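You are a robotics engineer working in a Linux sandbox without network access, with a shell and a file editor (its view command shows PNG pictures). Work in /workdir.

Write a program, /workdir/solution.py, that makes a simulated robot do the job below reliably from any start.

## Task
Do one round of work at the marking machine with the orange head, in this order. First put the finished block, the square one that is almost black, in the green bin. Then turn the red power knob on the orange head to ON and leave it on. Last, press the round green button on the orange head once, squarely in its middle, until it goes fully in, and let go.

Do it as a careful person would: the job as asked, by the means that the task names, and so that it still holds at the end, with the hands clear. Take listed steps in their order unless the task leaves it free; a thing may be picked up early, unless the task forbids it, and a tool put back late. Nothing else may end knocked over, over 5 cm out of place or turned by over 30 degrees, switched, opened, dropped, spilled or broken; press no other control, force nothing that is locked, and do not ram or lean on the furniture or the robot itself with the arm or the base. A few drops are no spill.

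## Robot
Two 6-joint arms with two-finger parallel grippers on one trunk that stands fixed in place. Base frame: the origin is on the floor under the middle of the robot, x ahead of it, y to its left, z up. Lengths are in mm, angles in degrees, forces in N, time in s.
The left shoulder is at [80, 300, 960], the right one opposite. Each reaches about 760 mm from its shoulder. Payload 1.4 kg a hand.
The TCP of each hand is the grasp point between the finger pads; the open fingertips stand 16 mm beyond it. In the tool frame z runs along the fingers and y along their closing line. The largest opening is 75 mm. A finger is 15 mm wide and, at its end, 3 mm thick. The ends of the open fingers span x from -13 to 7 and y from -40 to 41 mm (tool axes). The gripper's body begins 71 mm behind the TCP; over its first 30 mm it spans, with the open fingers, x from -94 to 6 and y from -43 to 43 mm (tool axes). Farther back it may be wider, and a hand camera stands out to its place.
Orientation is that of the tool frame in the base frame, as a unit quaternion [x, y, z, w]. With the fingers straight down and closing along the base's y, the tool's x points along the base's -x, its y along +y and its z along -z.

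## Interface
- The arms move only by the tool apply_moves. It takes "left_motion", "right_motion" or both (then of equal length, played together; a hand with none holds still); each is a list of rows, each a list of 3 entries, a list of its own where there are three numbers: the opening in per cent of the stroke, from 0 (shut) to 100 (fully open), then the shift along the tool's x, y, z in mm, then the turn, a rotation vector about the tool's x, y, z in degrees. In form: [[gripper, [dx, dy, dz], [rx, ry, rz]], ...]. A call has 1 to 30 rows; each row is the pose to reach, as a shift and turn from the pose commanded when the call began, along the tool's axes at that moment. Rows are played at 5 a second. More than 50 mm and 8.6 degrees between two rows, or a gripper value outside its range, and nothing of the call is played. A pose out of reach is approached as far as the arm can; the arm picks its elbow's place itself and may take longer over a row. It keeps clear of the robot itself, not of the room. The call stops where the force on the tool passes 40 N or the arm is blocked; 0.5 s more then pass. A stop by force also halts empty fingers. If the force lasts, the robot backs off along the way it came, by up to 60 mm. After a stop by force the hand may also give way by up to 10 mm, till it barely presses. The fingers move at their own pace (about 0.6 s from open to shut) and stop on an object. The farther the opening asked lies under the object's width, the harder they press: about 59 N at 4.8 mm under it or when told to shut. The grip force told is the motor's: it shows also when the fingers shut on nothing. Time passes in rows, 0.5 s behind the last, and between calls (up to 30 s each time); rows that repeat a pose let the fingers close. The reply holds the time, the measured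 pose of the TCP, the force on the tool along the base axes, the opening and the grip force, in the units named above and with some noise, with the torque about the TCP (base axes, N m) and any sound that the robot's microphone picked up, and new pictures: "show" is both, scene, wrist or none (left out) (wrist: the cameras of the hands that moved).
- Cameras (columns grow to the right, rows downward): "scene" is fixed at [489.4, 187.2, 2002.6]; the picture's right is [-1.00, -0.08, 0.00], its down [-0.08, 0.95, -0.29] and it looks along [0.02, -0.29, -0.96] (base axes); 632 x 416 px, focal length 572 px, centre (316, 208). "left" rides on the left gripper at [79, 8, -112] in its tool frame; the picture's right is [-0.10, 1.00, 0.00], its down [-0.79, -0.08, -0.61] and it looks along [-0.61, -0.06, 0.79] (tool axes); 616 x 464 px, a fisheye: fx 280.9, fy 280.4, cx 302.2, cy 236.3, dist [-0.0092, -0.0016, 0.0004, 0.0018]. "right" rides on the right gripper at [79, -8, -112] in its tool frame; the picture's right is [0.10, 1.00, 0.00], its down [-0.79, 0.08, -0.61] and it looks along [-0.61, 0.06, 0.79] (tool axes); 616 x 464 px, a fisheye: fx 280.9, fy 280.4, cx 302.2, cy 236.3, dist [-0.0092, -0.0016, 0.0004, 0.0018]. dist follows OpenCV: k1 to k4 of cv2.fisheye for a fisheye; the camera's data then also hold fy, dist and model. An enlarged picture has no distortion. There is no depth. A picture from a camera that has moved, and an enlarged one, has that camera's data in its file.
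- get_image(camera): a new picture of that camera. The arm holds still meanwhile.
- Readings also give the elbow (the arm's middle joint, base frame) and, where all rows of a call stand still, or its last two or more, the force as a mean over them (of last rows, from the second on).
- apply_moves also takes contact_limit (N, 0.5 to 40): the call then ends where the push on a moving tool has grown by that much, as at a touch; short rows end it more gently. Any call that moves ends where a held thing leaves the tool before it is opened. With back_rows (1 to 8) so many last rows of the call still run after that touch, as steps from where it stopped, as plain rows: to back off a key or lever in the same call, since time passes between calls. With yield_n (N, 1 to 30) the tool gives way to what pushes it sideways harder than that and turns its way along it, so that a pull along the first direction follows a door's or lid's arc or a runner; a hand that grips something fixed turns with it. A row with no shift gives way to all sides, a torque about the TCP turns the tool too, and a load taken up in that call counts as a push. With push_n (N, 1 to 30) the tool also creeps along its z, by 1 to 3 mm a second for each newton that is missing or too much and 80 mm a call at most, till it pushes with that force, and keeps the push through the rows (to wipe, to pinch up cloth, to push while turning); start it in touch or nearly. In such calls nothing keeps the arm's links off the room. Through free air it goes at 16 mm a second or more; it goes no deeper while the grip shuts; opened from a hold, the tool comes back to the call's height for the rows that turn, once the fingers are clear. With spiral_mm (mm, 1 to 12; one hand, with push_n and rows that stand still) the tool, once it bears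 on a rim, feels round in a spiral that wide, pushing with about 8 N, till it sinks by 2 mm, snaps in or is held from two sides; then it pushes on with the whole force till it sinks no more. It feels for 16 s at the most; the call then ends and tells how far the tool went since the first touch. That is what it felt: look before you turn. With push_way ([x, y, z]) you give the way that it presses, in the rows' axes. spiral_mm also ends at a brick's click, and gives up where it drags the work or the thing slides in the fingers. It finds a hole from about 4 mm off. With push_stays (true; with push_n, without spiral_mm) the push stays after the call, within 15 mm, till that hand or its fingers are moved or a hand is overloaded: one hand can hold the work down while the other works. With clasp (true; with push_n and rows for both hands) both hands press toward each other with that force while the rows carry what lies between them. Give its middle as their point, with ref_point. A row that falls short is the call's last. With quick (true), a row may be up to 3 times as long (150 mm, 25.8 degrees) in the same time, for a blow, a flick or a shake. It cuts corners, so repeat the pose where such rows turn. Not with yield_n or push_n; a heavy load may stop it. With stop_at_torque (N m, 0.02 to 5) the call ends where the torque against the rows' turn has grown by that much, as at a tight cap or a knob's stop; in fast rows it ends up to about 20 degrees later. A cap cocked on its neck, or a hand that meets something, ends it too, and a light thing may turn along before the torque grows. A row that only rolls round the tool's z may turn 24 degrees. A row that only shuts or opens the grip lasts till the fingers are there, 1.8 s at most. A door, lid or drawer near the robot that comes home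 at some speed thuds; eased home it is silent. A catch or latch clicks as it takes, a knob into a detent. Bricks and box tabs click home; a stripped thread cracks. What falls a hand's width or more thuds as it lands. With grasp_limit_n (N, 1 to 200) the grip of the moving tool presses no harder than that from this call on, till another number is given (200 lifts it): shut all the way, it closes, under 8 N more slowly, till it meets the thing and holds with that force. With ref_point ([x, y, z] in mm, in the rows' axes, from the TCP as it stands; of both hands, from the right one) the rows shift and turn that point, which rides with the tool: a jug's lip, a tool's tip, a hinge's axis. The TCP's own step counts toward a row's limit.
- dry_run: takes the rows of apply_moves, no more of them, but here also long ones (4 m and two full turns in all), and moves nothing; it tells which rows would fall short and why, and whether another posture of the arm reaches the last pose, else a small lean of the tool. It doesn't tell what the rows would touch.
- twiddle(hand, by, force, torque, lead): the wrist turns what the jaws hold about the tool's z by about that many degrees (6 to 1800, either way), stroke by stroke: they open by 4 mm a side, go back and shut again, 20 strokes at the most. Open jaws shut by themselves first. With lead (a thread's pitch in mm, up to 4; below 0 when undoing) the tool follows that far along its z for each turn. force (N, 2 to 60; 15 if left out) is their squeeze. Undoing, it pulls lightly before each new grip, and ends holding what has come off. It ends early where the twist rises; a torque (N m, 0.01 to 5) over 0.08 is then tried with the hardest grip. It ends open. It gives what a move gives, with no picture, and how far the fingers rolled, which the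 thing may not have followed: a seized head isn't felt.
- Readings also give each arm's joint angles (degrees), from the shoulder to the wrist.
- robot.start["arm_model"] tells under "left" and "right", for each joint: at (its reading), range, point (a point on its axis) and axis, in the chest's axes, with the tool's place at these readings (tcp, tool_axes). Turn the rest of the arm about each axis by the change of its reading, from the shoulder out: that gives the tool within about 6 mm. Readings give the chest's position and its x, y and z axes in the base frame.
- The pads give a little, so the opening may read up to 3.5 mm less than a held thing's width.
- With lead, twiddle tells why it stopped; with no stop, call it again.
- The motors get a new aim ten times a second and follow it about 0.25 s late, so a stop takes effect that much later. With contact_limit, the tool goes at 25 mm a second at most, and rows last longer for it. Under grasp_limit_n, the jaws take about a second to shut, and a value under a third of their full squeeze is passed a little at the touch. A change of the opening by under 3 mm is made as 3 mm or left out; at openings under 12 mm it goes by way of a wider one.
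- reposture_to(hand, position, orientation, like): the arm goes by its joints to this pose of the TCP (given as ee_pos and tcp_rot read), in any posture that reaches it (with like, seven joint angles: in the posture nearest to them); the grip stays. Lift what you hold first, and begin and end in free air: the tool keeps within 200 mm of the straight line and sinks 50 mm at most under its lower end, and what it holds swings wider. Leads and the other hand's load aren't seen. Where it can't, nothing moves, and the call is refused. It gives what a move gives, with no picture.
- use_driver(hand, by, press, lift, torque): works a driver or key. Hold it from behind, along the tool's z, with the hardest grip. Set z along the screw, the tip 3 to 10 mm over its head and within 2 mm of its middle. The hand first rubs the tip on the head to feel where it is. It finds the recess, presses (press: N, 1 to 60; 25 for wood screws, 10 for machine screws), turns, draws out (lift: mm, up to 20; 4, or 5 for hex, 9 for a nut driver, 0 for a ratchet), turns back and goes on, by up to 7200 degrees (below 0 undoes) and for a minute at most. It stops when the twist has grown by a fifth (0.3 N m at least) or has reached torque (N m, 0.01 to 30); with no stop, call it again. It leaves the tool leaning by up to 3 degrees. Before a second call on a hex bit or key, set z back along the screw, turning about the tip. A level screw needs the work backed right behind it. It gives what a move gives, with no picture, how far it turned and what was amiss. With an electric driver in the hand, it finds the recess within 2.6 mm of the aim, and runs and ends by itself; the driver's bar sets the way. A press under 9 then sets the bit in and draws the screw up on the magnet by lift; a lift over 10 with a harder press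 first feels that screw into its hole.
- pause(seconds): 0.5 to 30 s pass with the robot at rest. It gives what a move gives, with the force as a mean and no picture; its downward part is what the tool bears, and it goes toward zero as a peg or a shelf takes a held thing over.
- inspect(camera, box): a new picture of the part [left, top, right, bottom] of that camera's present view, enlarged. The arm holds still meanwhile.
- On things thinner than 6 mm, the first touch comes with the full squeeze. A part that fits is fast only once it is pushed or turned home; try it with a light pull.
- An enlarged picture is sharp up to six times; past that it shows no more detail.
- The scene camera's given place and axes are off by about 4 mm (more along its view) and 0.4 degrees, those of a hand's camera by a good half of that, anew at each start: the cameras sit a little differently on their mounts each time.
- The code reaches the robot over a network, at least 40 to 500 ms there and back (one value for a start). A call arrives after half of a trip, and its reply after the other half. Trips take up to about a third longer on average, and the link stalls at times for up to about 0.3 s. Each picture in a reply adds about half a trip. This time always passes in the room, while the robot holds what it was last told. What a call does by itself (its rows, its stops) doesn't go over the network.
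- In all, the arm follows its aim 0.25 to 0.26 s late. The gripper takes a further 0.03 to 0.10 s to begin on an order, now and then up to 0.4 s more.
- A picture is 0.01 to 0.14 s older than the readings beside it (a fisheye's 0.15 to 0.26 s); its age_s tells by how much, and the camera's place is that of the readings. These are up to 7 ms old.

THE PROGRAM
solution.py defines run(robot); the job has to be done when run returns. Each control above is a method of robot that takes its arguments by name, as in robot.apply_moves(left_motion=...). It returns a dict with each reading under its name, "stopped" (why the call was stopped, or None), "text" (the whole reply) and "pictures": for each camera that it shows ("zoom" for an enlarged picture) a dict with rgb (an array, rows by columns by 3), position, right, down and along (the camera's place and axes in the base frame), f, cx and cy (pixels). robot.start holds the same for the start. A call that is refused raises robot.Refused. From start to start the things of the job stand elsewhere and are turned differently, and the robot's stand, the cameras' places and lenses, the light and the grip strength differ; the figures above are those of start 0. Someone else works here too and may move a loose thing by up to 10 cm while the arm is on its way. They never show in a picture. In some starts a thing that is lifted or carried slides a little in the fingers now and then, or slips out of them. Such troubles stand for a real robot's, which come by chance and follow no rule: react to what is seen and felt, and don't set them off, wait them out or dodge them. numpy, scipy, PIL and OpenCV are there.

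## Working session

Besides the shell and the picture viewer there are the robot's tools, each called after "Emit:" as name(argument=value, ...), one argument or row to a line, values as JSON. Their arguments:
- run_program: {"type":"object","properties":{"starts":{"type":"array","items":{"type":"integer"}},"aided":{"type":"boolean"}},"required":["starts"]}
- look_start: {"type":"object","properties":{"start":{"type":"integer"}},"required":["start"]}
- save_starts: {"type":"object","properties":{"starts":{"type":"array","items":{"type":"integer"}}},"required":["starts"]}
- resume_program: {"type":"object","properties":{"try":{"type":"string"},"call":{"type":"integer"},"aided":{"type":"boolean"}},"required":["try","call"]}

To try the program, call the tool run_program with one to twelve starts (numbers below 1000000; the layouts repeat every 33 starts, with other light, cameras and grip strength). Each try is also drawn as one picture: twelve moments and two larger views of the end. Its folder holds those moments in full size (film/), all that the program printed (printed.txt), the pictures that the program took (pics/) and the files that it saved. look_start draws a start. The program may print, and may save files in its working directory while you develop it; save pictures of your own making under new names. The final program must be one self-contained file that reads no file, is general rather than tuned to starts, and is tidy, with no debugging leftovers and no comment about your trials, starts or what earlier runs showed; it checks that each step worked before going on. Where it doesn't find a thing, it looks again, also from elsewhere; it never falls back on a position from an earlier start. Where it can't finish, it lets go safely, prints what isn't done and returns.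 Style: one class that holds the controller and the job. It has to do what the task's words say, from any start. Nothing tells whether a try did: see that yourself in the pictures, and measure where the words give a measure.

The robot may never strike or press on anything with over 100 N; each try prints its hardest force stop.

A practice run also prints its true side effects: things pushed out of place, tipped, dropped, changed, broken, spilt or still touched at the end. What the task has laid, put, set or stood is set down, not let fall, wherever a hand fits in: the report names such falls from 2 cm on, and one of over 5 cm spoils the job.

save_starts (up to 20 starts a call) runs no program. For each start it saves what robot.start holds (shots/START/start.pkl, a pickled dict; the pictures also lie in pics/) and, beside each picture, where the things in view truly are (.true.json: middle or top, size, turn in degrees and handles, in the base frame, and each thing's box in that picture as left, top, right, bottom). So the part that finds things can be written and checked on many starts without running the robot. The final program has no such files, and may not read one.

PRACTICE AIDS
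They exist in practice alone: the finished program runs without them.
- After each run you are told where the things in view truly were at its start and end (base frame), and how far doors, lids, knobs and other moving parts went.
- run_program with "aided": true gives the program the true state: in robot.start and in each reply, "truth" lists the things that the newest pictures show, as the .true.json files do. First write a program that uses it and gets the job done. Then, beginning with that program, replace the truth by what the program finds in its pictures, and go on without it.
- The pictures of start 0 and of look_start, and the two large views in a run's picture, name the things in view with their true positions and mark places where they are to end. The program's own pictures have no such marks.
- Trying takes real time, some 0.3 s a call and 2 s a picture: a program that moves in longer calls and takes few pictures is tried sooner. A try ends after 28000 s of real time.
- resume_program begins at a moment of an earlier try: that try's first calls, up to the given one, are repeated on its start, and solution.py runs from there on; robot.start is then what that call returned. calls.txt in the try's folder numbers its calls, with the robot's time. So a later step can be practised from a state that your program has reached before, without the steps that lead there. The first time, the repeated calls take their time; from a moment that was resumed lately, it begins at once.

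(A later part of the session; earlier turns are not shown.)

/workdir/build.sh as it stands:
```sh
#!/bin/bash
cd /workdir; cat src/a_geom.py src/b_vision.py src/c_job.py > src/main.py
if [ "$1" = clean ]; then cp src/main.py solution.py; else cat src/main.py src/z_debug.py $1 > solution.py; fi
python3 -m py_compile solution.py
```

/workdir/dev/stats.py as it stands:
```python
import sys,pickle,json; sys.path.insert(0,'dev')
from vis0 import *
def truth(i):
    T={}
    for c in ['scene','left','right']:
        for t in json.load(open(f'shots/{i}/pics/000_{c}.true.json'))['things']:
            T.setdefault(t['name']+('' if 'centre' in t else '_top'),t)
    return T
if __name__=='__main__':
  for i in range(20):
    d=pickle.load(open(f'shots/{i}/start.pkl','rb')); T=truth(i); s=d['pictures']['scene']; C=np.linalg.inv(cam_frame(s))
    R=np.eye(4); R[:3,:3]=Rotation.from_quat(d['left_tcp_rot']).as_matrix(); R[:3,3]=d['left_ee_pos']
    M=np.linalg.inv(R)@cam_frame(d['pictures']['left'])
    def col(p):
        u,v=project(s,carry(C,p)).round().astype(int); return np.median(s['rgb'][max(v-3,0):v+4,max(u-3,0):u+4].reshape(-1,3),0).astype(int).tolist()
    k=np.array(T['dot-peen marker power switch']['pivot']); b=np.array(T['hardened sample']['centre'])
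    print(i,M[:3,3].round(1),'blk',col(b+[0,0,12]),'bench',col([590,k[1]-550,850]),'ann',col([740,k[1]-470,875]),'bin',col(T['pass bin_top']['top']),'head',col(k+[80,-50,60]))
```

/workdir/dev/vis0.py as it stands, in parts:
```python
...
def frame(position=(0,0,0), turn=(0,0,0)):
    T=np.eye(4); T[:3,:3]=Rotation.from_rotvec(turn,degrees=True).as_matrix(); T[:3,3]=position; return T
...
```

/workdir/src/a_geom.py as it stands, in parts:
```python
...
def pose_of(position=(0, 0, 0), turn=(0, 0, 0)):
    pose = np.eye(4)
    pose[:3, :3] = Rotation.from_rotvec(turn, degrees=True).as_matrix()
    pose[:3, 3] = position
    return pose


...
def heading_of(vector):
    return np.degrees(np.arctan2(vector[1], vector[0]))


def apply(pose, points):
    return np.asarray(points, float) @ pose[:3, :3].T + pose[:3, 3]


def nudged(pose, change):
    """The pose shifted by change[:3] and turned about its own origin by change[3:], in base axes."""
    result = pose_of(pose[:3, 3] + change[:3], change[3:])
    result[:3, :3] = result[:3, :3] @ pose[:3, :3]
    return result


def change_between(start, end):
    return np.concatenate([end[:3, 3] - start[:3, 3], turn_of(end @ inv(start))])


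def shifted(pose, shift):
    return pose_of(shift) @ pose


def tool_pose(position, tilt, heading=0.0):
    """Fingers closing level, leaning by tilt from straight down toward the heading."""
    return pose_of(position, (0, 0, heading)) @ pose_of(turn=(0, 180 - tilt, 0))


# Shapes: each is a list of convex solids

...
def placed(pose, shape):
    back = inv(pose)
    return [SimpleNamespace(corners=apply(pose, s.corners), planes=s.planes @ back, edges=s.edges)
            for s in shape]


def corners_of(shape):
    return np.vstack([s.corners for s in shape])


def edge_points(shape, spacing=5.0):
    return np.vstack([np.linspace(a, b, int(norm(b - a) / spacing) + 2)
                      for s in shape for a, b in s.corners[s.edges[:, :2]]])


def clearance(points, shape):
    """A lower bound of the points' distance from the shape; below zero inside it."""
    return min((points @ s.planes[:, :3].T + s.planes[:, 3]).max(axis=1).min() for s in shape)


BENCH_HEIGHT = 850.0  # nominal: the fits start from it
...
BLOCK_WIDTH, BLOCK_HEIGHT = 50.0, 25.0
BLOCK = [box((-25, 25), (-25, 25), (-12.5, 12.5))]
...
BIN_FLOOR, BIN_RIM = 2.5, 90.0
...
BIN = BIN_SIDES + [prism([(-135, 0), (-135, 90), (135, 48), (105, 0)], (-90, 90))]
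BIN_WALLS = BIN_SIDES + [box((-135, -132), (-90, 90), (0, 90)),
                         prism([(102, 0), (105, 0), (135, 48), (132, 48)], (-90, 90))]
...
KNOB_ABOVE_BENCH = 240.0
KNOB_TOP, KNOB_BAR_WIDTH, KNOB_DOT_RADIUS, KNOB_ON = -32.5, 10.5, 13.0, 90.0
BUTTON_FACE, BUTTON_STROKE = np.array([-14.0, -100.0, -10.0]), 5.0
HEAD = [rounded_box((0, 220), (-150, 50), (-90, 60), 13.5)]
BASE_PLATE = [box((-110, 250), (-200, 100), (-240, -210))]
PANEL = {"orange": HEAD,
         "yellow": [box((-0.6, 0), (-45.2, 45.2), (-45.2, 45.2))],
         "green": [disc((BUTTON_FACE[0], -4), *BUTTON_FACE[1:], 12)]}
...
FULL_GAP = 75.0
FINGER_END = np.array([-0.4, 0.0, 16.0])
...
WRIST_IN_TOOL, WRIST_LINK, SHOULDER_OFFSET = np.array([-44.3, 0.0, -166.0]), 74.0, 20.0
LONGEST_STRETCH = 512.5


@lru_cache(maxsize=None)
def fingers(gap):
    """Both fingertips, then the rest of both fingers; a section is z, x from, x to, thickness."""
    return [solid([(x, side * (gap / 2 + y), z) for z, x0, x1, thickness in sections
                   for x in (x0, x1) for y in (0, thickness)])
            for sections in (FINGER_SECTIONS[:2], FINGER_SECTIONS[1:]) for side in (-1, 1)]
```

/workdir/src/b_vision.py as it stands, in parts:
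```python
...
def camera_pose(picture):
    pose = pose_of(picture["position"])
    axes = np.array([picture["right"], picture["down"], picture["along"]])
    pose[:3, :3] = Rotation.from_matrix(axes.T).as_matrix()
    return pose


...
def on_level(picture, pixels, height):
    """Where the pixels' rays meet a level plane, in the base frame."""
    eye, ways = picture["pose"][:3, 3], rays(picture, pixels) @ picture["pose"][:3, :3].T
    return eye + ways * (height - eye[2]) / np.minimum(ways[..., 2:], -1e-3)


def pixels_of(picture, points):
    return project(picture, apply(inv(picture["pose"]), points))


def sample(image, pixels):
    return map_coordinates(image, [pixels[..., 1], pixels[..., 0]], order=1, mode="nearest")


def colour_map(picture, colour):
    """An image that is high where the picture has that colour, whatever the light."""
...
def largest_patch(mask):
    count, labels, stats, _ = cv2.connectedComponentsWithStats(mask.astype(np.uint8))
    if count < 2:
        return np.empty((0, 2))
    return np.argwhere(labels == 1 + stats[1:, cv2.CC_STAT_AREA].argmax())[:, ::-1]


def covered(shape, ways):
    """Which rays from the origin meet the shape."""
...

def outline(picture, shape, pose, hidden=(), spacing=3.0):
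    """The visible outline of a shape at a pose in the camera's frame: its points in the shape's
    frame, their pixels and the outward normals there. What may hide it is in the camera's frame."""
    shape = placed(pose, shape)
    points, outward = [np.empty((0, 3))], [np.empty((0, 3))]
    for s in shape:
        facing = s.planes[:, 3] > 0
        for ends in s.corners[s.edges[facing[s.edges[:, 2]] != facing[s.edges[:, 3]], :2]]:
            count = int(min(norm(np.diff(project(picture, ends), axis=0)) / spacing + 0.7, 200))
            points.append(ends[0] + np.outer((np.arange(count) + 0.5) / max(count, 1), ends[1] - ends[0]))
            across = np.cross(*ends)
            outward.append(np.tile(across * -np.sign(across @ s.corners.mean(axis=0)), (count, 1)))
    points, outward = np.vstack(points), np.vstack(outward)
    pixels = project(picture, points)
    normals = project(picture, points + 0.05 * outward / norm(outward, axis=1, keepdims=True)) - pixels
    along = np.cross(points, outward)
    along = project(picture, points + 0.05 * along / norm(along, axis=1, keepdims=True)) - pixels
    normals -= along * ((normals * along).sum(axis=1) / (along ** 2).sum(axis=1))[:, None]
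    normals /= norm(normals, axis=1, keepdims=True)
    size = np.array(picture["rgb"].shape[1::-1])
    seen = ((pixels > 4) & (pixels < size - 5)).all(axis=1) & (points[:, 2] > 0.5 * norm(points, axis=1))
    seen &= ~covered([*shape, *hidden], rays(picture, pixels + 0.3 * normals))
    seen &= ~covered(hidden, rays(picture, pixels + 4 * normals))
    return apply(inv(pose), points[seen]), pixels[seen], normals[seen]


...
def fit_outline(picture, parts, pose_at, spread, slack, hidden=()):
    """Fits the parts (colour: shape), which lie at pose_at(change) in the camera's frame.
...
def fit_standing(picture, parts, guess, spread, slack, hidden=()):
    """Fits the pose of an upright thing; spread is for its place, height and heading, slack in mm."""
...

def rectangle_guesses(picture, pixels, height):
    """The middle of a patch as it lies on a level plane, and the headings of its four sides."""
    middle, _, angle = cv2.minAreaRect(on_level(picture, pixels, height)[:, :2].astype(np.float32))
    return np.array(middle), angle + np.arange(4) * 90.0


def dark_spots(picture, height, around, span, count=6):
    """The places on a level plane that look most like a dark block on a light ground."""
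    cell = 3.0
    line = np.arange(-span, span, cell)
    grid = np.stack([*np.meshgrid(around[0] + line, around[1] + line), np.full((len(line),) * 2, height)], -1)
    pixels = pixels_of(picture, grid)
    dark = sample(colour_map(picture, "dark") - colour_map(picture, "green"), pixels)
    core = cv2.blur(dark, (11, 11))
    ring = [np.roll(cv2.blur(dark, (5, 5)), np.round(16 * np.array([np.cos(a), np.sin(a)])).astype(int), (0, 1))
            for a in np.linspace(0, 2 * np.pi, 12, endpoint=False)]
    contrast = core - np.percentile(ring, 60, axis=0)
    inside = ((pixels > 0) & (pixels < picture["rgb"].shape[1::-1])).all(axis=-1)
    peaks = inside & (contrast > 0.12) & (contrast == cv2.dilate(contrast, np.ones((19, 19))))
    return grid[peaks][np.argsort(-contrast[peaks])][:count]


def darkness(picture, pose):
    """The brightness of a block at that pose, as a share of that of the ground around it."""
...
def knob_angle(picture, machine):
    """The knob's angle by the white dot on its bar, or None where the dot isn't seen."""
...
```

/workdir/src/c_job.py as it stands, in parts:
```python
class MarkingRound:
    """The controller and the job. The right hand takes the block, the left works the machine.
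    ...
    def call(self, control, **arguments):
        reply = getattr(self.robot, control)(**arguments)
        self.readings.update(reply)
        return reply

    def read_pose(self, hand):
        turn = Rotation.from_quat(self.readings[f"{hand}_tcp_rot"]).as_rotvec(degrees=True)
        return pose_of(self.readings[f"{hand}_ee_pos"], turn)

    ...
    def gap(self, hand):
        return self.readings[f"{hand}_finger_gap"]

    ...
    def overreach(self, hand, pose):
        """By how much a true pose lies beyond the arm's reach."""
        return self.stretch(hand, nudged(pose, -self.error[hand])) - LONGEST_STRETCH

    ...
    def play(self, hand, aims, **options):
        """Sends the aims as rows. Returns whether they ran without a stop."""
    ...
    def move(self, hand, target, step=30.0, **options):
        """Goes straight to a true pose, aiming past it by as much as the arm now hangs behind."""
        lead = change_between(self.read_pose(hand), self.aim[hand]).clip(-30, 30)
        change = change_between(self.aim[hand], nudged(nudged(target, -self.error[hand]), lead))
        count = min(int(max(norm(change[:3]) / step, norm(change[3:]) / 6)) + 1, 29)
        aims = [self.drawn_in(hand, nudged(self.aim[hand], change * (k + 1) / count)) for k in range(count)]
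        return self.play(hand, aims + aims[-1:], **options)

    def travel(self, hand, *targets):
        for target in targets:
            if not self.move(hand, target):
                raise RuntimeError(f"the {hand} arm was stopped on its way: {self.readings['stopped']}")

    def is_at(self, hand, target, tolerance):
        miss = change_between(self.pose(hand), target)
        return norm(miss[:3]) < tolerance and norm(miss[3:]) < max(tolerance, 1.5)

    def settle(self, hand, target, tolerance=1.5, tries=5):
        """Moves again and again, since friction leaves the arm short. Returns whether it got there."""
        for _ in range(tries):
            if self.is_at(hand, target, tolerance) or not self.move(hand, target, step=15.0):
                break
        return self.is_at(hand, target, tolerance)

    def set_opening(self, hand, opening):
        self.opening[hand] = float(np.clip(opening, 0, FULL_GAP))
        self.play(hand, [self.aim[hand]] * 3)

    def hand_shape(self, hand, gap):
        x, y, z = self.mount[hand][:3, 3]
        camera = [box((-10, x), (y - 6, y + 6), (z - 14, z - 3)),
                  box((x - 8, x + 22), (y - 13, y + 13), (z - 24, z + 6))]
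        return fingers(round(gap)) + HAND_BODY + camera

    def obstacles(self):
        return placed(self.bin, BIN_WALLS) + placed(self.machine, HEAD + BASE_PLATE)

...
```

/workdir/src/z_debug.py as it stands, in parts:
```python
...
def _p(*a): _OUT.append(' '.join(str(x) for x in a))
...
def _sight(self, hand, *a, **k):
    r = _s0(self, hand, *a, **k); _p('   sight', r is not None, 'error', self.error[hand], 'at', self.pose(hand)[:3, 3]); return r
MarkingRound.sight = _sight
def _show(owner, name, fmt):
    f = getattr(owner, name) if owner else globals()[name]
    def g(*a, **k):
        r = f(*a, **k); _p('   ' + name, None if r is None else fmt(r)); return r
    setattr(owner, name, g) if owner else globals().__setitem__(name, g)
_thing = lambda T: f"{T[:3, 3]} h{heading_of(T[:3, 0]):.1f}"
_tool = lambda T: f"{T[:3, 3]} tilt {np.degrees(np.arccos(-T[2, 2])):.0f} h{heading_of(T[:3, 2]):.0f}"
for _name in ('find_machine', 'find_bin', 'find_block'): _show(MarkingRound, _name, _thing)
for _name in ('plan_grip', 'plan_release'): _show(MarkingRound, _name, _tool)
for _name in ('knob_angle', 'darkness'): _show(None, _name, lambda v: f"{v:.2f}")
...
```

```bash
cd /workdir && python3 - <<'EOF'
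import sys; sys.path.insert(0,'dev')
from stats import *
T=truth(0)
for k,v in T.items(): print(k,{a:b for a,b in v.items() if a not in('name','box')})
for i in range(20):
    T=truth(i); b=T['hardened sample']; p=T.get('pass bin_top') or T.get('pass bin')
    print(i,'knob',T['dot-peen marker power switch']['pivot'][1],'block',b['centre'],b.get('turn'),'bin',p.get('top'),p.get('turn'),p.get('size'))
EOF
cat dev/t_scene.py; cut -c1-200 runs/005_start0/trace.txt | grep -v "fit #" | tail -22
```

```text
hardened sample {'centre': [573.0, -299.0, 862.0], 'size': [50.0, 50.0, 25.0], 'yaw': -173.0, 'tilt': 0, 'foot_top_z': [850.0, 875.0]}
pass bin_top {'top': [780.0, -220.0, 852.0], 'size': [164.0, 210.0], 'yaw': 90.0}
dot-peen marker power switch {'centre': [656.0, 100.0, 1090.0], 'handles': [[647.0, 100.0, 1090.0]], 'moves': 'turns', 'axis': [1.0, 0.0, 0.0], 'pivot': [670.0, 100.0, 1090.0], 'now': 0.0, 'shut_open': [0.0, 90.0]}
dot-peen marker mark button {'centre': [662.0, 0.0, 1080.0], 'handles': [[656.0, 0.0, 1080.0]], 'moves': 'slides', 'axis': [1.0, 0.0, 0.0], 'now': -0.0, 'shut_open': [0.0, 5.0]}
annealed sample {'centre': [740.0, -360.0, 862.0], 'size': [50.0, 50.0, 25.0], 'yaw': 90.0, 'tilt': 0, 'foot_top_z': [850.0, 875.0]}
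pass bin {'centre': [780.0, -220.0, 895.0], 'size': [186.0, 270.0, 90.0], 'yaw': 90.0, 'tilt': 0, 'foot_top_z': [850.0, 940.0]}
anvil wipe {'centre': [780.0, 350.0, 853.0], 'corners': [[700.0, 293.0, 851.0], [839.0, 268.0, 851.0], [858.0, 408.0, 851.0], [721.0, 431.0, 852.0]], 'top_z': 867.0, 'own_corners': [[839.0, 268.0, 851.0], [841.0, 274.0, 853.0], [838.0, 275.0, 854.0], [833.0, 272.0, 856.0]], 'lies_open': 0.27}
dot-peen marker stylus carriage {'centre': [710.0, 50.0, 969.0], 'moves': 'slides', 'axis': [0.0, -1.0, 0.0], 'now': 0.0, 'shut_open': [-16.0, 16.0]}
aluminium block {'centre': [730.0, 50.0, 892.0], 'size': [50.0, 50.0, 25.0], 'yaw': 90.0, 'tilt': 0, 'foot_top_z': [880.0, 905.0]}
demagnetiser power switch {'centre': [616.0, 690.0, 898.0], 'handles': [[607.0, 690.0, 898.0]], 'moves': 'turns', 'axis': [1.0, 0.0, 0.0], 'pivot': [630.0, 690.0, 898.0], 'now': 0.0, 'shut_open': [0.0, 90.0]}
0 knob 100.0 block [573.0, -299.0, 862.0] None bin [780.0, -220.0, 852.0] None [164.0, 210.0]
1 knob 150.0 block [586.0, -192.0, 862.0] None bin [780.0, -170.0, 852.0] None [164.0, 210.0]
2 knob 150.0 block [581.0, -113.0, 862.0] None bin [780.0, -170.0, 852.0] None [164.0, 210.0]
3 knob 200.0 block [520.0, -4.0, 862.0] None bin [780.0, -120.0, 852.0] None [164.0, 210.0]
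4 knob 150.0 block [527.0, -54.0, 862.0] None bin [780.0, -170.0, 852.0] None [164.0, 210.0]
5 knob 150.0 block [588.0, -226.0, 862.0] None bin [780.0, -170.0, 852.0] None [164.0, 210.0]
6 knob 150.0 block [571.0, -255.0, 862.0] None bin [819.0, -152.0, 852.0] None [164.0, 210.0]
7 knob 200.0 block [531.0, -25.0, 862.0] None bin [758.0, -111.0, 852.0] None [164.0, 210.0]
8 knob 150.0 block [526.0, -67.0, 862.0] None bin [780.0, -170.0, 852.0] None [164.0, 210.0]
9 knob 150.0 block [577.0, -173.0, 862.0] None bin [763.0, -158.0, 852.0] None [164.0, 210.0]
10 knob 100.0 block [507.0, -228.0, 862.0] None bin [749.0, -215.0, 852.0] None [164.0, 210.0]
11 knob 100.0 block [551.0, -281.0, 862.0] None bin [780.0, -220.0, 852.0] None [164.0, 210.0]
12 knob 200.0 block [539.0, -38.0, 862.0] None bin [763.0, -108.0, 852.0] None [164.0, 210.0]
13 knob 150.0 block [554.0, -112.0, 862.0] None bin [780.0, -170.0, 852.0] None [164.0, 210.0]
14 knob 150.0 block [511.0, -113.0, 862.0] None bin [780.0, -170.0, 852.0] None [164.0, 210.0]
15 knob 150.0 block [520.0, -189.0, 862.0] None bin [780.0, -170.0, 852.0] None [164.0, 210.0]
16 knob 100.0 block [573.0, -236.0, 862.0] None bin [790.0, -205.0, 852.0] None [164.0, 210.0]
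17 knob 150.0 block [523.0, -132.0, 862.0] None bin [780.0, -170.0, 852.0] None [164.0, 210.0]
18 knob 150.0 block [571.0, -257.0, 862.0] None bin [780.0, -170.0, 852.0] None [164.0, 210.0]
19 knob 100.0 block [530.0, -288.0, 862.0] None bin [780.0, -220.0, 852.0] None [164.0, 210.0]
import sys,pickle,json,time; sys.path.insert(0,'dev')
from stats import truth
exec(open('src/a_geom.py').read()+open('src/b_vision.py').read())
np.set_printoptions(suppress=True,precision=1,linewidth=200)
for i in range(20):
    d=pickle.load(open(f'shots/{i}/start.pkl','rb')); T=truth(i); s=d['pictures']['scene']; s['pose']=camera_pose(s)
    t0=time.time()
    mask=cv2.morphologyEx((colour_map(s,'orange')>0.55).astype(np.uint8),cv2.MORPH_OPEN,np.ones((5,5)))
    mid,hs=rectangle_guesses(s,largest_patch(mask),BENCH_HEIGHT+280)
    h=min(hs,key=lambda h:abs((h-heading_of(mid)+180)%360-180))
    g=pose_of((*mid,BENCH_HEIGHT+240),(0,0,h))@pose_of((-110,50,0))
    M,sh=fit_standing(s,{'orange':HEAD},g,(40,15,15),70)
    out=f"{i} head {M[:3,3]-T['dot-peen marker power switch']['pivot']} {heading_of(M[:3,0]):.1f} {sh:.2f} (g{h%360:.0f})"
    mid,hs=rectangle_guesses(s,largest_patch(colour_map(s,'green')>0.24),BENCH_HEIGHT+55)
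    R=[fit_standing(s,{'green':BIN},pose_of((*mid,BENCH_HEIGHT),(0,0,h)),(30,12,10),40,placed(M,HEAD)) for h in hs]
    R.sort(key=lambda r:-r[1]); B=R[0][0]
    out+=f" bin {B[:3,3]-T['pass bin_top']['top']+[0,0,2]} {(heading_of(B[:3,0])-T['pass bin_top']['yaw']+90+180)%360-180:.1f} {R[0][1]:.2f} {R[1][1]:.2f}"
    C=[]
    for p in dark_spots(s,BENCH_HEIGHT+15,(600,-150),420):
        b,sh=max((fit_standing(s,{'dark':BLOCK},pose_of((*p[:2],862.5),(0,0,h)),(15,3,25),12) for h in (0,30,60)),key=lambda r:r[1])
        C.append((b[:2,3]-T['hardened sample']['centre'][:2],sh,darkness(s,b),(heading_of(b[:3,0])-T['hardened sample']['yaw']+45)%90-45))
    print(out,'%.1fs'%(time.time()-t0)); print('     ',' | '.join(f"{c[0].round()} {c[1]:.2f} d{c[2]:.2f} {c[3]:.0f}" for c in C[:4]))
#100 t146.7 turn_knob<switch_on<run l to [ 631.1  102.3 1087.1] miss [0.2 0.5 0.2 0.  0.3 0.4] lead [ 1.2 -1.4 -3.2] F [ 1. -2.  1.] g 10.7
#101 t147.9 turn_knob<switch_on<run l to [ 631.1  102.3 1087.2] miss [ 0.2  0.2  0.  -0.   0.3  0.3] lead [ 0.9 -1.6 -3.3] F [-0. -1.  1.] g 10.7
#102 t149.2 turn_knob<switch_on<run l to [ 631.1  102.3 1087.3] miss [ 0.1  0.2  0.  -1.2  0.   0.1] lead [ 0.8 -1.8 -3.3] F [ 2. -2.  3.] g 11.1
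#103 t150.4 turn_knob<switch_on<run l to [ 631.1  102.3 1087.4] miss [ 0.   0.1 -0.1 -2.4 -0.2 -0.2] lead [ 0.8 -1.9 -3.2] F [ 1. -1.  2.] g 11.1
#104 t151.6 turn_knob<switch_on<run l to [ 631.1  102.3 1087.5] miss [ 0.  -0.3 -0.3 -3.5 -0.3 -0.3] lead [ 0.8 -1.6 -2.9] F [ 2. -2.  3.] g 11.1
#106 t154.7 travel<turn_knob<switch_on l to [ 576.4  100.9 1092.6] miss [  2.9  -1.9 -11.    0.5   0.9  -0.7] lead [-2.4  1.7  2.7] F [ 5. -4.  0.] g 40.0
#107 t159.1 travel<read_knob<switch_on l to [ 551.5   78.6 1108.2] miss [-0.2 -2.   1.   0.5 -0.6  0. ] lead [-2.2  3.7  1.8] F [ 4. -4.  1.] g 40.0
   sight True error [-19.9  -3.7  -1.1   2.1  -0.8  -0.1] at [ 550.9   72.2 1104.2]
   knob_angle 85.10
#110 t163.7 settle<press_button<run l to [ 592.3   -1.6 1073.2] miss [-3.3  4.9  7.4  0.1 -0.6  0.3] lead [ 1.5 -1.7 -4.6] F [-4.  4. -1.] g 0.0
#111 t165.0 settle<press_button<run l to [ 592.3   -1.6 1073.2] miss [ 0.7  0.5 -0.7  0.1  0.   0.1] lead [ 0.8 -2.2 -3.9] F [-4.  3. -1.] g 0.0
   sight True error [-18.7  -0.5  -2.8   2.2  -1.1  -0.2] at [ 594.2    2.1 1070.8]
#113 t167.1 settle<press_button<run l to [ 614.3   -1.6 1073.2] miss [-2.3 -2.2  0.8 -0.  -0.3 -0. ] lead [ 3.   0.1 -4.8] F [-8.  6. -1.] g 0.0
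#114 t168.4 settle<press_button<run l to [ 614.3   -1.6 1073.2] miss [ 0.5 -0.5  0.2 -0.2  0.4  0.2] lead [ 2.5  0.6 -5. ] F [-6.  4. -1.] g 0.0
   sight True error [-19.9  -3.7  -3.2   2.1  -1.4  -0.1] at [ 613.6   -5.4 1073. ]
#116 t170.3 settle<press_button<run l to [ 626.3   -1.6 1073.2] miss [ 0.  -0.4  0.3 -0.1  0.  -0.3] lead [ 2.5  1.  -5.3] F [-5.  3. -1.] g 0.0
   sight True error [-18.7  -3.9  -3.    2.   -1.2   0.3] at [ 627.5   -2.2 1073.7]
#118 t172.2 settle<press_button<run l to [ 628.3   -1.6 1073.2] miss [-0.1 -0.4 -0.   0.   0.1  0.2] lead [ 2.6  1.4 -5.3] F [-3.  2. -0.] g 0.0
   TEXT heard: click
   sight True error [-20.7  -4.1  -1.6   2.1  -0.5  -0.1] at [ 633.5   -2.4 1073.8]
#121 t177.2 travel<press_button<run l to [ 572.3   -1.5 1073.2] miss [ 25.8   2.6 -13.8  -1.8  -1.6  -2.1] lead [-30.5  -1.1   9.3] F [ 5. -4. -0.] g 0.0
#122 t180.6 travel<press_button<run l to [ 450.  300. 1080.] miss [-0.3 -4.5 10.3 -0.9 -1.3 -0.6] lead [-29.7   3.5  -1. ] F [ 3. -0.  1.] g 0.0
```

```bash
cd /workdir && ls runs/005_start0/pics/*.png | xargs -n1 basename | tr '\n' ' '; cat > dev/show.py <<'EOF'
"""show.py run out cols scale n1 n2 ... : the pictures of those calls with the fitted outlines"""
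import sys,pickle,cv2,numpy as np
run,out,cols,sc=sys.argv[1],sys.argv[2],int(sys.argv[3]),float(sys.argv[4]); want=[int(a) for a in sys.argv[5:]]
L=pickle.load(open(f'runs/{run}/log.pkl','rb'))['log']; calls=[e for e in L if e['kind']=='call']; ims=[]
for n in want:
    ps=calls[n-1]['reply']['pictures']
    if not ps: continue
    im=list(ps.values())[0]['rgb'][:,:,::-1].copy(); best={}
    for e in L:
        if e['kind']=='fit' and e['n']==n:
            k=e['who'].split('<')[0]+e['who'].split('<')[1]+e['parts'][0]
            if k not in best or e['share']>=best[k]['share']: best[k]=e
    txt=f'#{n}'
    for j,e in enumerate(best.values()):
        txt+=f" {e['parts'][0]} {e['share']:.2f}"
        for pts in e['pts']:
            for u,v in pts: cv2.circle(im,(int(u*8),int(v*8)),5,[(255,0,255),(255,255,0),(0,255,255)][j%3],-1,cv2.LINE_AA,3)
    im=cv2.resize(im,None,fx=sc,fy=sc,interpolation=cv2.INTER_AREA if sc<1 else cv2.INTER_CUBIC)
    cv2.putText(im,txt,(4,14),0,0.45,(0,0,0),3); cv2.putText(im,txt,(4,14),0,0.45,(255,255,255),1); ims.append(im)
h=max(i.shape[0] for i in ims); w=max(i.shape[1] for i in ims)
ims=[cv2.copyMakeBorder(i,0,h-i.shape[0],0,w-i.shape[1],0) for i in ims]
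while len(ims)%cols: ims.append(ims[0]*0)
cv2.imwrite(out,np.vstack([np.hstack(ims[i:i+cols]) for i in range(0,len(ims),cols)]))
EOF
python3 dev/show.py 005_start0 tmp/a.png 3 0.85 9 15 18 27 33 70
```

```text
000_left.png 000_right.png 000_scene.png 001_scene.png 002_scene.png 003_zoom.png 004_scene.png 005_zoom.png 010_zoom.png 013_zoom.png 017_zoom.png 020_zoom.png 031_right.png 039_right.png 063_zoom.png 068_zoom.png 071_zoom.png 086_zoom.png 092_zoom.png 096_zoom.png 110_zoom.png 115_zoom.png 118_zoom.png 132_zoom.png 136_zoom.png 140_zoom.png 142_zoom.png 145_zoom.png 
```

View /workdir/tmp/a.png

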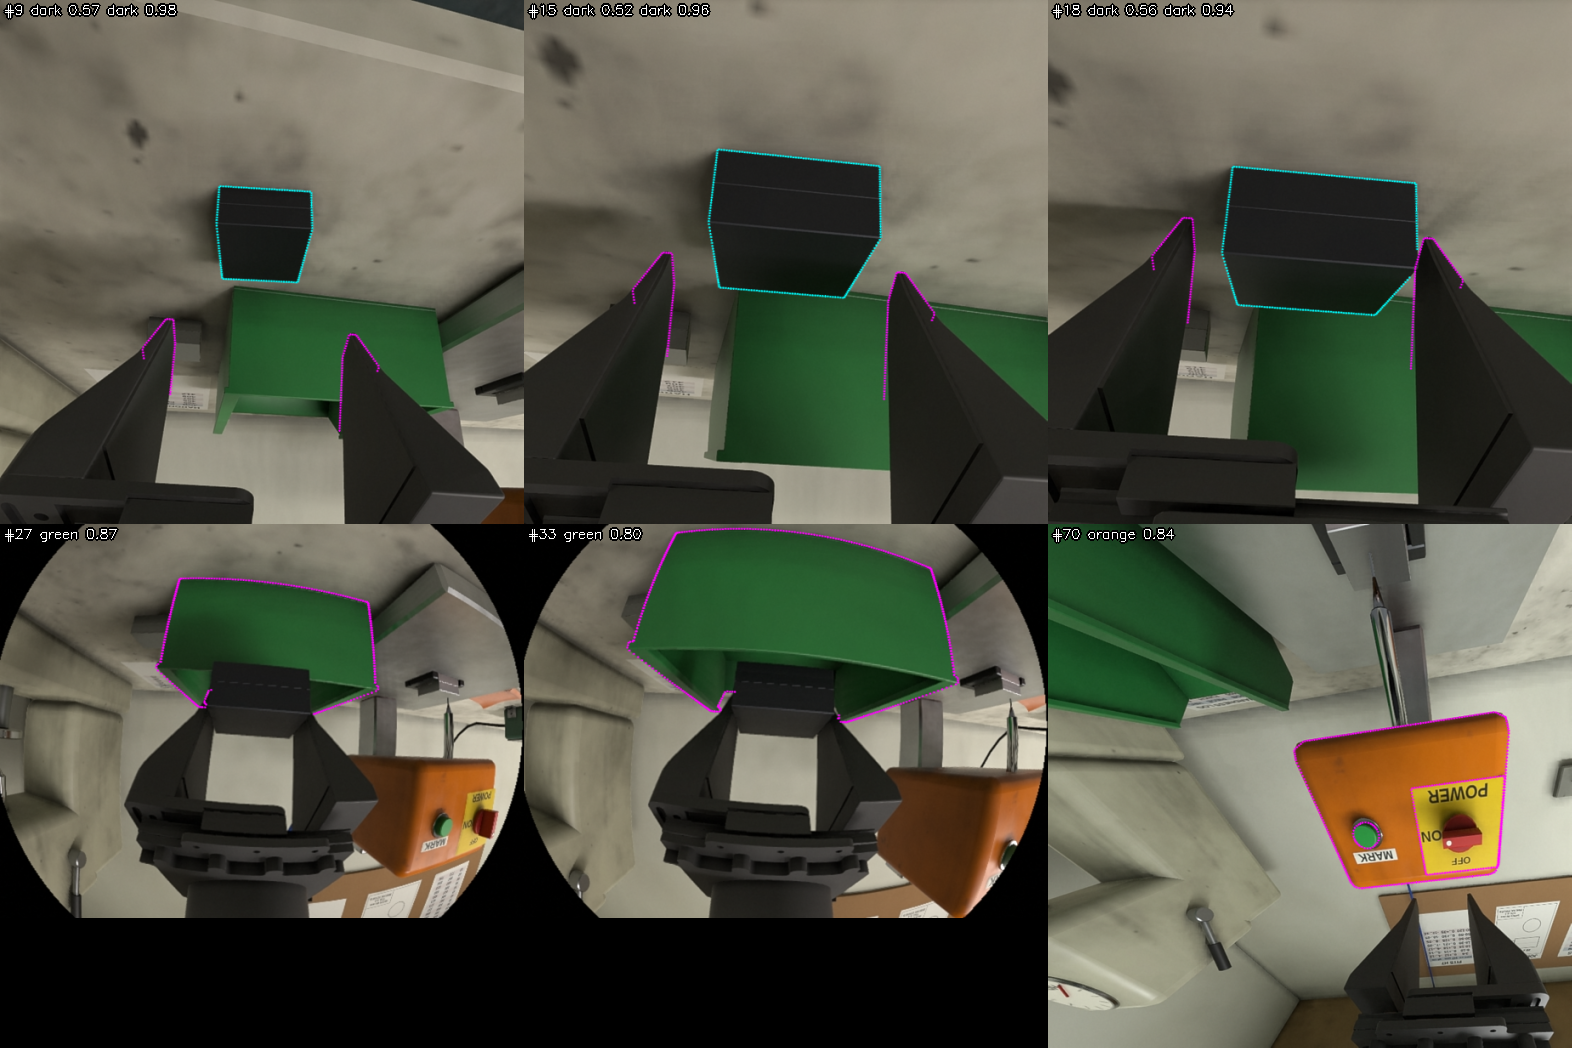

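```bash
cd /workdir && cp src/c_job.py tmp/c_job_v1.py && python3 - <<'EOF'
s=open('src/c_job.py').read()
head=s[:s.index("    def obstacles(self):")]
head=head.replace("lead = change_between(self.read_pose(hand), self.aim[hand]).clip(-30, 30)","lead = change_between(self.read_pose(hand), self.aim[hand]).clip(-90, 90)")
rest='''    def stand_back(self, hand, y=330.0, heading=0.0):
        """Takes the hand to a place in front of the bench from where its camera overlooks it."""
        side = 1 if hand == "left" else -1
        self.travel(hand, tool_pose((390, side * y, 1060), 20, side * heading))

    # Looking

    def picture(self, camera, around=None):
        """A new picture with the camera's true pose, enlarged around some points if they are given."""
        view = dict(self.robot.start["pictures"][camera])
        view["pose"] = camera_pose(view) if camera == "scene" else self.pose(camera) @ self.mount[camera]
        if around is None:
            return {**self.call("get_image", camera=camera)["pictures"][camera], "pose": view["pose"]}
        size = np.array(view["rgb"].shape[1::-1])
        pixels = pixels_of(view, around).clip(0, size)
        half = np.clip(np.ptp(pixels, axis=0).max() / 2 + (15 if camera == "scene" else 45), 50, 175)
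        middle = ((pixels.min(axis=0) + pixels.max(axis=0)) / 2).clip(half, size - half)
        part = [int(edge) for edge in (*(middle - half), *(middle + half))]
        return {**self.call("inspect", camera=camera, box=part)["pictures"]["zoom"], "pose": view["pose"]}

    def in_the_way(self, camera):
        """The robot's own parts that may hide something from a camera, in the base frame."""
        shape = []
        for hand in ("left", "right"):
            own = self.hand_shape(hand, self.gap(hand))
            shape += placed(self.pose(hand), own[:-2] if camera == hand else own)
        if self.held is not None:
            shape += placed(self.pose("right") @ self.held, BLOCK)
        return shape

    def check_mount(self, hand):
        """Finds where the camera truly sits on the hand, from the open fingertips in its picture."""
        if hand in self.mount_checked:
            return
        mount, shape = self.mount[hand], fingers(round(self.gap(hand)))
        picture = self.picture(hand, apply(self.pose(hand), corners_of(shape[:2])))
        change, share = fit_outline(picture, {"dark": shape[:2]}, lambda change: inv(nudged(mount, change)),
                                    (3, 3, 3, 0, 0, 0), picture["f"] / 25, placed(inv(mount), shape[2:]))
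        if share > 0.7 and norm(change) < 10:
            self.mount[hand] = nudged(mount, change)
            self.mount_checked.add(hand)

    def sight(self, hand, picture, parts, pose):
        """Fits the hand's true pose to a thing of known pose in its camera's picture. Returns how
        well it fits, or 0 if the thing isn't there."""
        guess, mount = picture["pose"] @ inv(self.mount[hand]), self.mount[hand]
        hidden = placed(inv(self.pose(hand) @ mount), self.in_the_way(hand))
        change, share = fit_outline(picture, parts, lambda change: inv(nudged(guess, change) @ mount) @ pose,
                                    (15, 15, 15, 3, 3, 3), 0.2 * picture["f"], hidden)
        error = change_between(self.read_pose(hand), nudged(guess, change))
        if share < 0.55 or norm(error[:3]) > 45 or norm(error[3:]) > 12:
            return 0.0
        self.error[hand] = error
        return share

    def look_for(self, find, hand):
        """Looks with the scene camera, then from further places with it and the hand's camera."""
        found = find("scene")
        for place in LOOKOUTS:
            if found is None and self.held is None:
                x, y, z, tilt, heading = place
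                side = 1 if hand == "left" else -1
                self.travel(hand, tool_pose((x, side * y, z), tilt, side * heading))
                found = find("scene")
            if found is None:
                found = find(hand)
        return found

    def search(self, what, find, hand):
        found = self.look_for(find, hand)
        if found is None:
            raise RuntimeError(f"{what} isn't in sight")
        return found

    def find_machine(self, camera):
        picture = self.picture(camera)
        orange = (colour_map(picture, "orange") > 0.55).astype(np.uint8)
        patch = largest_patch(cv2.morphologyEx(orange, cv2.MORPH_OPEN, np.ones((5, 5))))
        if len(patch) < 300:
            return None
        height = BENCH_HEIGHT + KNOB_ABOVE_BENCH
        middle, headings = rectangle_guesses(picture, patch, height + 40)
        facing = heading_of(middle)
        headings = [min(headings, key=lambda h: abs((h - facing + 180) % 360 - 180)), facing - 15, facing + 15]
        to_knob = pose_of(-corners_of(HEAD).mean(axis=0) * (1, 1, 0))
        pose, share = max((fit_standing(picture, {"orange": HEAD}, pose_of((*middle, height), (0, 0, h)) @ to_knob,
                                        (40, 10, 15), 70, self.in_the_way(camera)) for h in headings),
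                          key=lambda fit: fit[1])
        return pose if share > 0.45 else None

    def find_bin(self, camera):
        picture = self.picture(camera)
        patch = largest_patch(colour_map(picture, "green") > 0.24)
        if len(patch) < 300:
            return None
        middle, headings = rectangle_guesses(picture, patch, BENCH_HEIGHT + 55)
        if camera == "scene":
            picture = self.picture(camera, on_level(picture, patch, BENCH_HEIGHT))
        hidden = self.in_the_way(camera) + placed(self.machine, HEAD)
        pose, share = max((fit_standing(picture, {"green": BIN}, pose_of((*middle, BENCH_HEIGHT), (0, 0, h)),
                                        (30, 10, 10), 40, hidden) for h in headings), key=lambda fit: fit[1])
        return pose if share > 0.5 else None

    def find_block(self, camera):
        """The darkest square block on the bench near the bin, if it is almost black."""
        if camera != "scene":
            self.sight_bin()
        picture, hidden = self.picture(camera), self.in_the_way(camera)
        spots = dark_spots(picture, self.bin[2, 3] + BLOCK_HEIGHT / 2, self.bin[:2, 3] * (0.8, 1), 380)
        spots = spots[~is_hidden(picture, spots, hidden + placed(self.bin, BIN)) & (spots[:, 0] > 400)]
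        best, darkest = None, 0.43
        for spot in spots[:4]:
            close = self.picture(camera, apply(pose_of(spot), corners_of(BLOCK)))
            pose, share = fit_block(close, spot, 5, 15, hidden + placed(self.bin, BIN))
            if share > 0.55 and darkness(close, pose) < darkest:
                best, darkest = pose, darkness(close, pose)
                if share > 0.7 and darkest < 0.35:
                    break
        return best

    def find_block_in_bin(self, camera):
        """True if something of the block's size covers the bin's green floor, else None."""
        if camera != "scene" and not self.sight_bin():
            return None
        floor = apply(self.bin, list(product(np.arange(-126, 100, 3), np.arange(-78, 79, 3), [BIN_FLOOR + 15])))
        picture = self.picture(camera, floor)
        floor = floor[~is_hidden(picture, floor, self.in_the_way(camera) + placed(self.bin, BIN_WALLS)
                                 + placed(self.machine, HEAD))]
        pixels = pixels_of(picture, floor)
        grey = sample(picture["rgb"].max(axis=2).astype(np.float32), pixels)
        black = (sample(colour_map(picture, "green"), pixels) < 0.14) & (grey < np.median(grey) + 10)
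        return True if 0.25 < black.sum() * 3 ** 2 / BLOCK_WIDTH ** 2 < 2.5 else None

    def sight_block(self):
        picture = self.picture("right", apply(self.block, corners_of(BLOCK)))
        return self.sight("right", picture, {"dark": BLOCK}, self.block)

    def sight_held_block(self, picture):
        """Finds where the block now sits between the fingers."""
        view, held = inv(self.mount["right"]), self.held
        hand = placed(view, self.hand_shape("right", self.gap("right"))[:-2])
        change, share = fit_outline(picture, {"dark": BLOCK}, lambda change: view @ nudged(held, change),
                                    (8, 2, 8, 1, 10, 1), picture["f"] / 8, hand)
        if share > 0.55:
            self.held = nudged(held, change)

    def sight_bin(self):
        """Checks the hand against the bin, whose two ends look alike from above."""
        picture = self.picture("right")
        if self.is_holding():
            self.sight_held_block(picture)
        fits = []
        for pose in (self.bin, self.bin @ pose_of(turn=(0, 0, 180))):
            fits.append((self.sight("right", picture, {"green": BIN}, pose), pose, self.error["right"]))
            if fits[-1][0] > 0.75:
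                break
        share, self.bin, self.error["right"] = max(fits, key=lambda fit: fit[0])
        return share

    def sight_panel(self):
        """Checks the left hand against the machine's panel. Returns the picture, or None."""
        picture = self.picture("left", apply(self.machine, list(product([0], (-150, 50), (-90, 60)))))
        if not self.sight("left", picture, PANEL, self.machine):
            return None
        return {**picture, "pose": self.pose("left") @ self.mount["left"]}

    # The block

    def plan_grip(self):
        """The grip on the block that keeps the hand clearest of what stands around it."""
        obstacles = placed(self.bin, BIN_WALLS) + placed(self.machine, HEAD + BASE_PLATE)
        shape = self.hand_shape("right", FULL_GAP)
        points, heights = edge_points(shape), apply(self.block, corners_of(BLOCK))[:, 2]
        place = (*self.block[:2, 3], heights.max() - 5.5)
        outward = heading_of(place - self.shoulder["right"])
        grips = []
        for quarter, tilt, ahead in product(range(4), (30, 35, 40, 45, 50), (4, -2, -8, -14)):
            heading = heading_of(self.block[:3, 0]) + 90 * quarter
            askew = abs((heading - outward + 180) % 360 - 180)
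            grip = pose_of(place, (0, 0, heading)) @ tool_pose((ahead, 0, 0), tilt)
            if askew < 68 and self.overreach("right", shifted(grip, (0, 0, 40))) < -4:
                over_bench = apply(grip, corners_of(shape[-2:]))[:, 2].min() - heights.min()
                room = min(clearance(apply(grip, points), obstacles), over_bench - 8, 14)
                grips.append((room - askew / 15 - abs(tilt - 35) / 5 - abs(ahead + 2) / 6, room, grip))
        grips = [grip for grip in grips if grip[1] > 0]
        if not grips:
            raise RuntimeError("the hand can't get at the block")
        return max(grips, key=lambda grip: grip[0])[2]

    def reach_for_block(self):
        """Brings the fingers round the block, looking on the way. False if it isn't where it was."""
        self.travel("right", before_grip(self.plan_grip(), 100))
        self.check_mount("right")
        if self.sight_bin():
            picture = self.picture("right", apply(self.block, 1.5 * corners_of(BLOCK)))
            middle = (*self.block[:2, 3], self.bin[2, 3] + BLOCK_HEIGHT / 2)
            self.block, share = fit_block(picture, middle, 10, 35, self.in_the_way("right"))
            if share < 0.6:
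                return False
        else:
            self.bin = self.search("the bin", self.find_bin, "right")
        grip = self.plan_grip()
        for distance, tolerance in ((90, 8.0), (48, 3.0), (24, 2.5), (0, 2.0)):
            self.settle("right", before_grip(grip, distance), tolerance)
            if not self.sight_block():
                return False
        return self.settle("right", grip, 2.5) or self.is_at("right", grip, 4.5)

    def pick_block(self):
        """Grips the block and lifts it a little. Returns whether it is in the hand."""
        if self.reach_for_block():
            self.set_opening("right", 0)
            self.held = inv(self.pose("right")) @ self.block
            if self.is_holding():
                self.settle("right", shifted(self.pose("right"), (0, 0, 30)), 12.0)
        return self.is_holding()

    def is_holding(self):
        if self.held is not None and not BLOCK_HEIGHT - 6 < self.gap("right") < BLOCK_WIDTH + 4:
            self.held = None
        return self.held is not None

    def bin_floor(self):
        """A frame on the bin's floor whose x leads away from the right shoulder."""
        outward = heading_of(self.bin[:3, 3] - self.shoulder["right"])
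        quarters = round((outward - heading_of(self.bin[:3, 0])) / 90)
        return self.bin @ pose_of((0, 0, BIN_FLOOR), (0, 0, 90 * quarters))

    def plan_way_in(self):
        """The poses from over the rim down into the bin, within reach and clear of the walls, that
        bring the block lowest."""
        floor, walls = self.bin_floor(), placed(self.bin, BIN_WALLS)
        block = placed(self.held, BLOCK)
        points = edge_points(self.hand_shape("right", self.gap("right") + 8) + block)
        side = 10 * np.sign(apply(inv(floor), self.shoulder["right"])[1])
        ways = []
        for tilt in range(36, 74, 2):
            lean = tool_pose((-30, side, 0), tilt)
            touching, way = -apply(lean, corners_of(block))[:, 2].min(), []
            for height in (BIN_RIM + 25, *np.arange(BIN_RIM, -1, -3)):
                pose = floor @ shifted(lean, (0, 0, touching + height))
                for _ in range(3):
                    pose = shifted(pose, -floor[:3, 0] * max(0.0, self.overreach("right", shifted(pose, (0, 0, 10)))))
                nearer = (shifted(pose, -floor[:3, 0] * back) for back in (0, 6, 12, 20))
                pose = next((near for near in nearer if clearance(apply(near, points), walls) > 4.5), None)
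                if pose is None:
                    break
                way.append(pose)
            if way and self.is_over_bin(way[-1]):
                ways.append(way)
        if not ways:
            raise RuntimeError("the hand can't get into the bin")
        return min(ways, key=lambda way: (way[-1] @ self.held)[2, 3])

    def is_over_bin(self, pose):
        """Whether the block would lie within the bin's walls with the hand at that pose."""
        return (abs(apply(inv(self.bin) @ pose @ self.held, corners_of(BLOCK))[:, :2]) < (132, 80)).all()

    def carry_to_bin(self):
        """Carries the block to just over the bin's rim. Returns the way in, or None if the block is lost."""
        way, here = self.plan_way_in(), self.pose("right")
        self.settle("right", shifted(here, (0, 0, way[0][2, 3] + 10 - here[2, 3])), 15.0)
        distances = [110, 0]
        for _ in range(5):
            if not self.is_holding():
                return None
            self.settle("right", shifted(way[0], self.bin_floor()[:3, :3] @ (-distances[0], 0, 5)), 6.0)
            if self.sight_bin():
                distances.pop(0)
            else:
                self.bin = self.search("the bin", self.find_bin, "right")
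            way = self.plan_way_in() if self.is_holding() else None
            if not distances:
                return way
        raise RuntimeError("the bin can't be made out from the hand")

    def set_down(self, way):
        """Lowers the block along the way, lets go and takes the hand out of the bin."""
        for pose in way[:1] + way[:0:-10][::-1]:
            if self.is_holding():
                self.settle("right", pose, 2.5, tries=4)
        if self.is_holding():
            self.set_opening("right", self.gap("right") + 10)
            self.held = None
        self.travel("right", shifted(way[0], (0, 0, 10)))

    def put_block_in_bin(self):
        self.travel("right", shifted(self.pose("right"), (0, 0, 90)))
        self.machine = self.search("the machine", self.find_machine, "left")
        for attempt in range(7):
            self.bin = self.search("the bin", self.find_bin, "right")
            if attempt and self.find_block_in_bin("scene"):
                return
            self.block = self.search("the block", self.find_block, "right")
            way = self.pick_block() and self.carry_to_bin()
            if way:
                self.set_down(way)
            self.withdraw_right_hand()
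            if way and self.look_for(self.find_block_in_bin, "right"):
                return
        raise RuntimeError("the block could not be got into the bin")

    def withdraw_right_hand(self):
        here = self.pose("right")
        if here[2, 3] < self.bin[2, 3] + BIN_RIM + 20:
            self.travel("right", before_grip(here, 100))
        self.set_opening("right", FULL_GAP)
        self.stand_back("right")

    # The machine

    def at_panel(self, point, roll=0.0):
        """The left hand square to the panel, with the fingers' end at a point of the machine."""
        return self.machine @ tool_pose(point, 90) @ pose_of(turn=(0, 0, roll)) @ pose_of(-FINGER_END)

    def close_in(self, point, stages, roll=0.0):
        """Takes the fingers' end toward a point of the panel, looking at each (distance, tolerance)."""
        for distance, tolerance in stages:
            self.settle("left", self.at_panel(np.subtract(point, (distance, 0, 0)), roll), tolerance)
            if self.sight_panel() is None:
                return False
        return True

    def read_knob(self):
        """The knob's angle, looked at from a little way off."""
        for point in ((-95, -20, 35), (-130, 10, 60), (-150, -50, 0)):
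            self.travel("left", self.at_panel(point))
            self.check_mount("left")
            picture = self.sight_panel()
            angle = None if picture is None else knob_angle(picture, self.machine)
            if angle is not None:
                return angle
        raise RuntimeError("the knob's setting can't be seen")

    def turn_knob(self, angle):
        """Grips the bar, which stands at that angle, turns it to ON and lets go."""
        self.set_opening("left", 46)
        if self.close_in((KNOB_TOP, 0, 0), ((25, 3.0), (8, 2.0)), angle):
            self.settle("left", self.at_panel((KNOB_TOP + 17, 0, 0), angle), 1.5)
            self.set_opening("left", 0)
            if abs(self.gap("left") - KNOB_BAR_WIDTH) < 5:
                rolls = np.linspace(0, KNOB_ON + 5 - angle, int(abs(KNOB_ON + 5 - angle) / 5) + 2)
                self.play("left", [self.aim["left"] @ pose_of(turn=(0, 0, roll)) for roll in (*rolls, rolls[-1])])
            self.set_opening("left", 46)
        self.travel("left", shifted(self.pose("left"), -55 * self.machine[:3, 0]))

    def switch_on(self):
        self.travel("left", shifted(self.pose("left"), (0, 0, 90)))
        self.stand_back("left")
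        self.check_mount("left")
        for _ in range(4):
            angle = self.read_knob()
            if angle > KNOB_ON - 8:
                return
            self.turn_knob(angle)
        raise RuntimeError("the knob doesn't stay at ON")

    def press_button(self):
        """Pushes harder and harder, without letting up, until a stage after the button has clicked."""
        self.set_opening("left", 0)
        for _ in range(3):
            if (self.close_in(BUTTON_FACE, ((40, 3.0), (18, 1.5), (6, 1.0)))
                    and self.settle("left", self.at_panel(BUTTON_FACE - (4, 0, 0)), 1.2, tries=8)):
                break
        else:
            raise RuntimeError("the fingers can't be lined up with the button")
        clicked = False
        for force in (12, 18, 24, 30):
            self.play("left", [self.aim["left"]] * 10, push_n=force, push_stays=True)
            if clicked:
                break
            clicked = "click" in self.readings["text"]
        self.sight_panel()
        depth = apply(inv(self.machine) @ self.pose("left"), FINGER_END)[0] - BUTTON_FACE[0]
        self.settle("left", self.at_panel(BUTTON_FACE - (60, 0, 0)), 10.0)
        if not clicked and depth < BUTTON_STROKE - 1:
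            raise RuntimeError("the button didn't go fully in")
        self.read_knob()
        self.stand_back("left")

    def run(self):
        steps = [("put the block in the bin", self.put_block_in_bin),
                 ("turn the power knob to ON", self.switch_on),
                 ("press the button", self.press_button)]
        for done, (name, step) in enumerate(steps):
            try:
                step()
            except (RuntimeError, self.robot.Refused) as reason:
                print(f"Not done: {'; '.join(name for name, _ in steps[done:])} ({reason}).")
                return
            print(f"Done: {name}.")


def run(robot):
    MarkingRound(robot).run()
'''
open('src/c_job.py','w').write(head+rest)

s=open('src/a_geom.py').read()
s=s.replace('''# Shapes: each''','''def before_grip(grip, distance):
    """A pose on the way to a grip, which comes in halfway between straight down and along the fingers."""
    return shifted(grip, 0.5 * distance * (np.array([0, 0, 1]) - grip[:3, 2]))


# Shapes: each''')
s=s.replace("LONGEST_STRETCH = 512.5\n","LONGEST_STRETCH = 512.5\nLOOKOUTS = [(470, 300, 1190, 15, 0), (380, 450, 1190, 10, -35)]  # x, y, z, tilt, heading; of the left hand\n")
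open('src/a_geom.py','w').write(s)

s=open('src/b_vision.py').read()
s=s.replace('''def outline(picture''','''def is_hidden(picture, points, shape):
    """Which points lie outside the picture or in line with the shape; all in the base frame."""
    eye, pixels = picture["pose"][:3, 3], pixels_of(picture, points)
    inside = ((pixels > 0) & (pixels < picture["rgb"].shape[1::-1])).all(axis=1)
    return ~inside | covered(placed(pose_of(-eye), shape), points - eye)


def outline(picture''')
s=s.replace('''def rectangle_guesses''','''def fit_block(picture, middle, height_spread, slack, hidden):
    """Fits the block near a point half its height over the bench, lying flat or else on its edge."""
    flat = [pose_of(middle, (0, 0, heading)) for heading in (0, 22, 45, 67)]
    on_edge = [pose_of(middle, (0, 0, heading)) @ pose_of((0, 0, (BLOCK_WIDTH - BLOCK_HEIGHT) / 2), (90, 0, 0))
               for heading in range(0, 180, 30)]
    fits = []
    for guesses in (flat, on_edge):
        fits += [fit_standing(picture, {"dark": BLOCK}, guess, (15, height_spread, 20), slack, hidden)
                 for guess in guesses]
        best = max(fits, key=lambda fit: fit[1])
        if best[1] > 0.65:
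            break
    return best


def rectangle_guesses''')
s=s.replace("def dark_spots(picture, height, around, span, count=6):","def dark_spots(picture, height, around, span):").replace("[np.argsort(-contrast[peaks])][:count]","[np.argsort(-contrast[peaks])]")
s=s.replace('''    inside = ((pixels > 0) & (pixels < picture["rgb"].shape[1::-1])).all(axis=-1)
    peaks = inside & (contrast''','''    peaks = (contrast''')
open('src/b_vision.py','w').write(s)

s=open('src/z_debug.py').read()
s=s.replace("_p('   sight', r is not None,","_p('   sight', f'{r:.2f}',")
s=s.replace("for _name in ('plan_grip', 'plan_release'): _show(MarkingRound, _name, _tool)","""_show(MarkingRound, 'plan_grip', _tool)
_show(MarkingRound, 'find_block_in_bin', str)
_w0 = MarkingRound.plan_way_in
def _way(self):
    import time; t = time.process_time(); w = _w0(self); B = inv(self.bin_floor()) @ w[-1] @ self.held
    _p('   plan_way_in', _tool(w[-1]), 'lowest %.0f centre fall %.0f' % (apply(B, corners_of(BLOCK))[:, 2].min(), B[2, 3] - 12.5), 'held', self.held[:3, 3], '%.1fs' % (time.process_time() - t)); return w
MarkingRound.plan_way_in = _way
_show(None, 'fit_block', lambda r: _thing(r[0]) + ' %.2f' % r[1])""")
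open('src/z_debug.py','w').write(s)
EOF
./build.sh && echo ok
```

```text
ok
```

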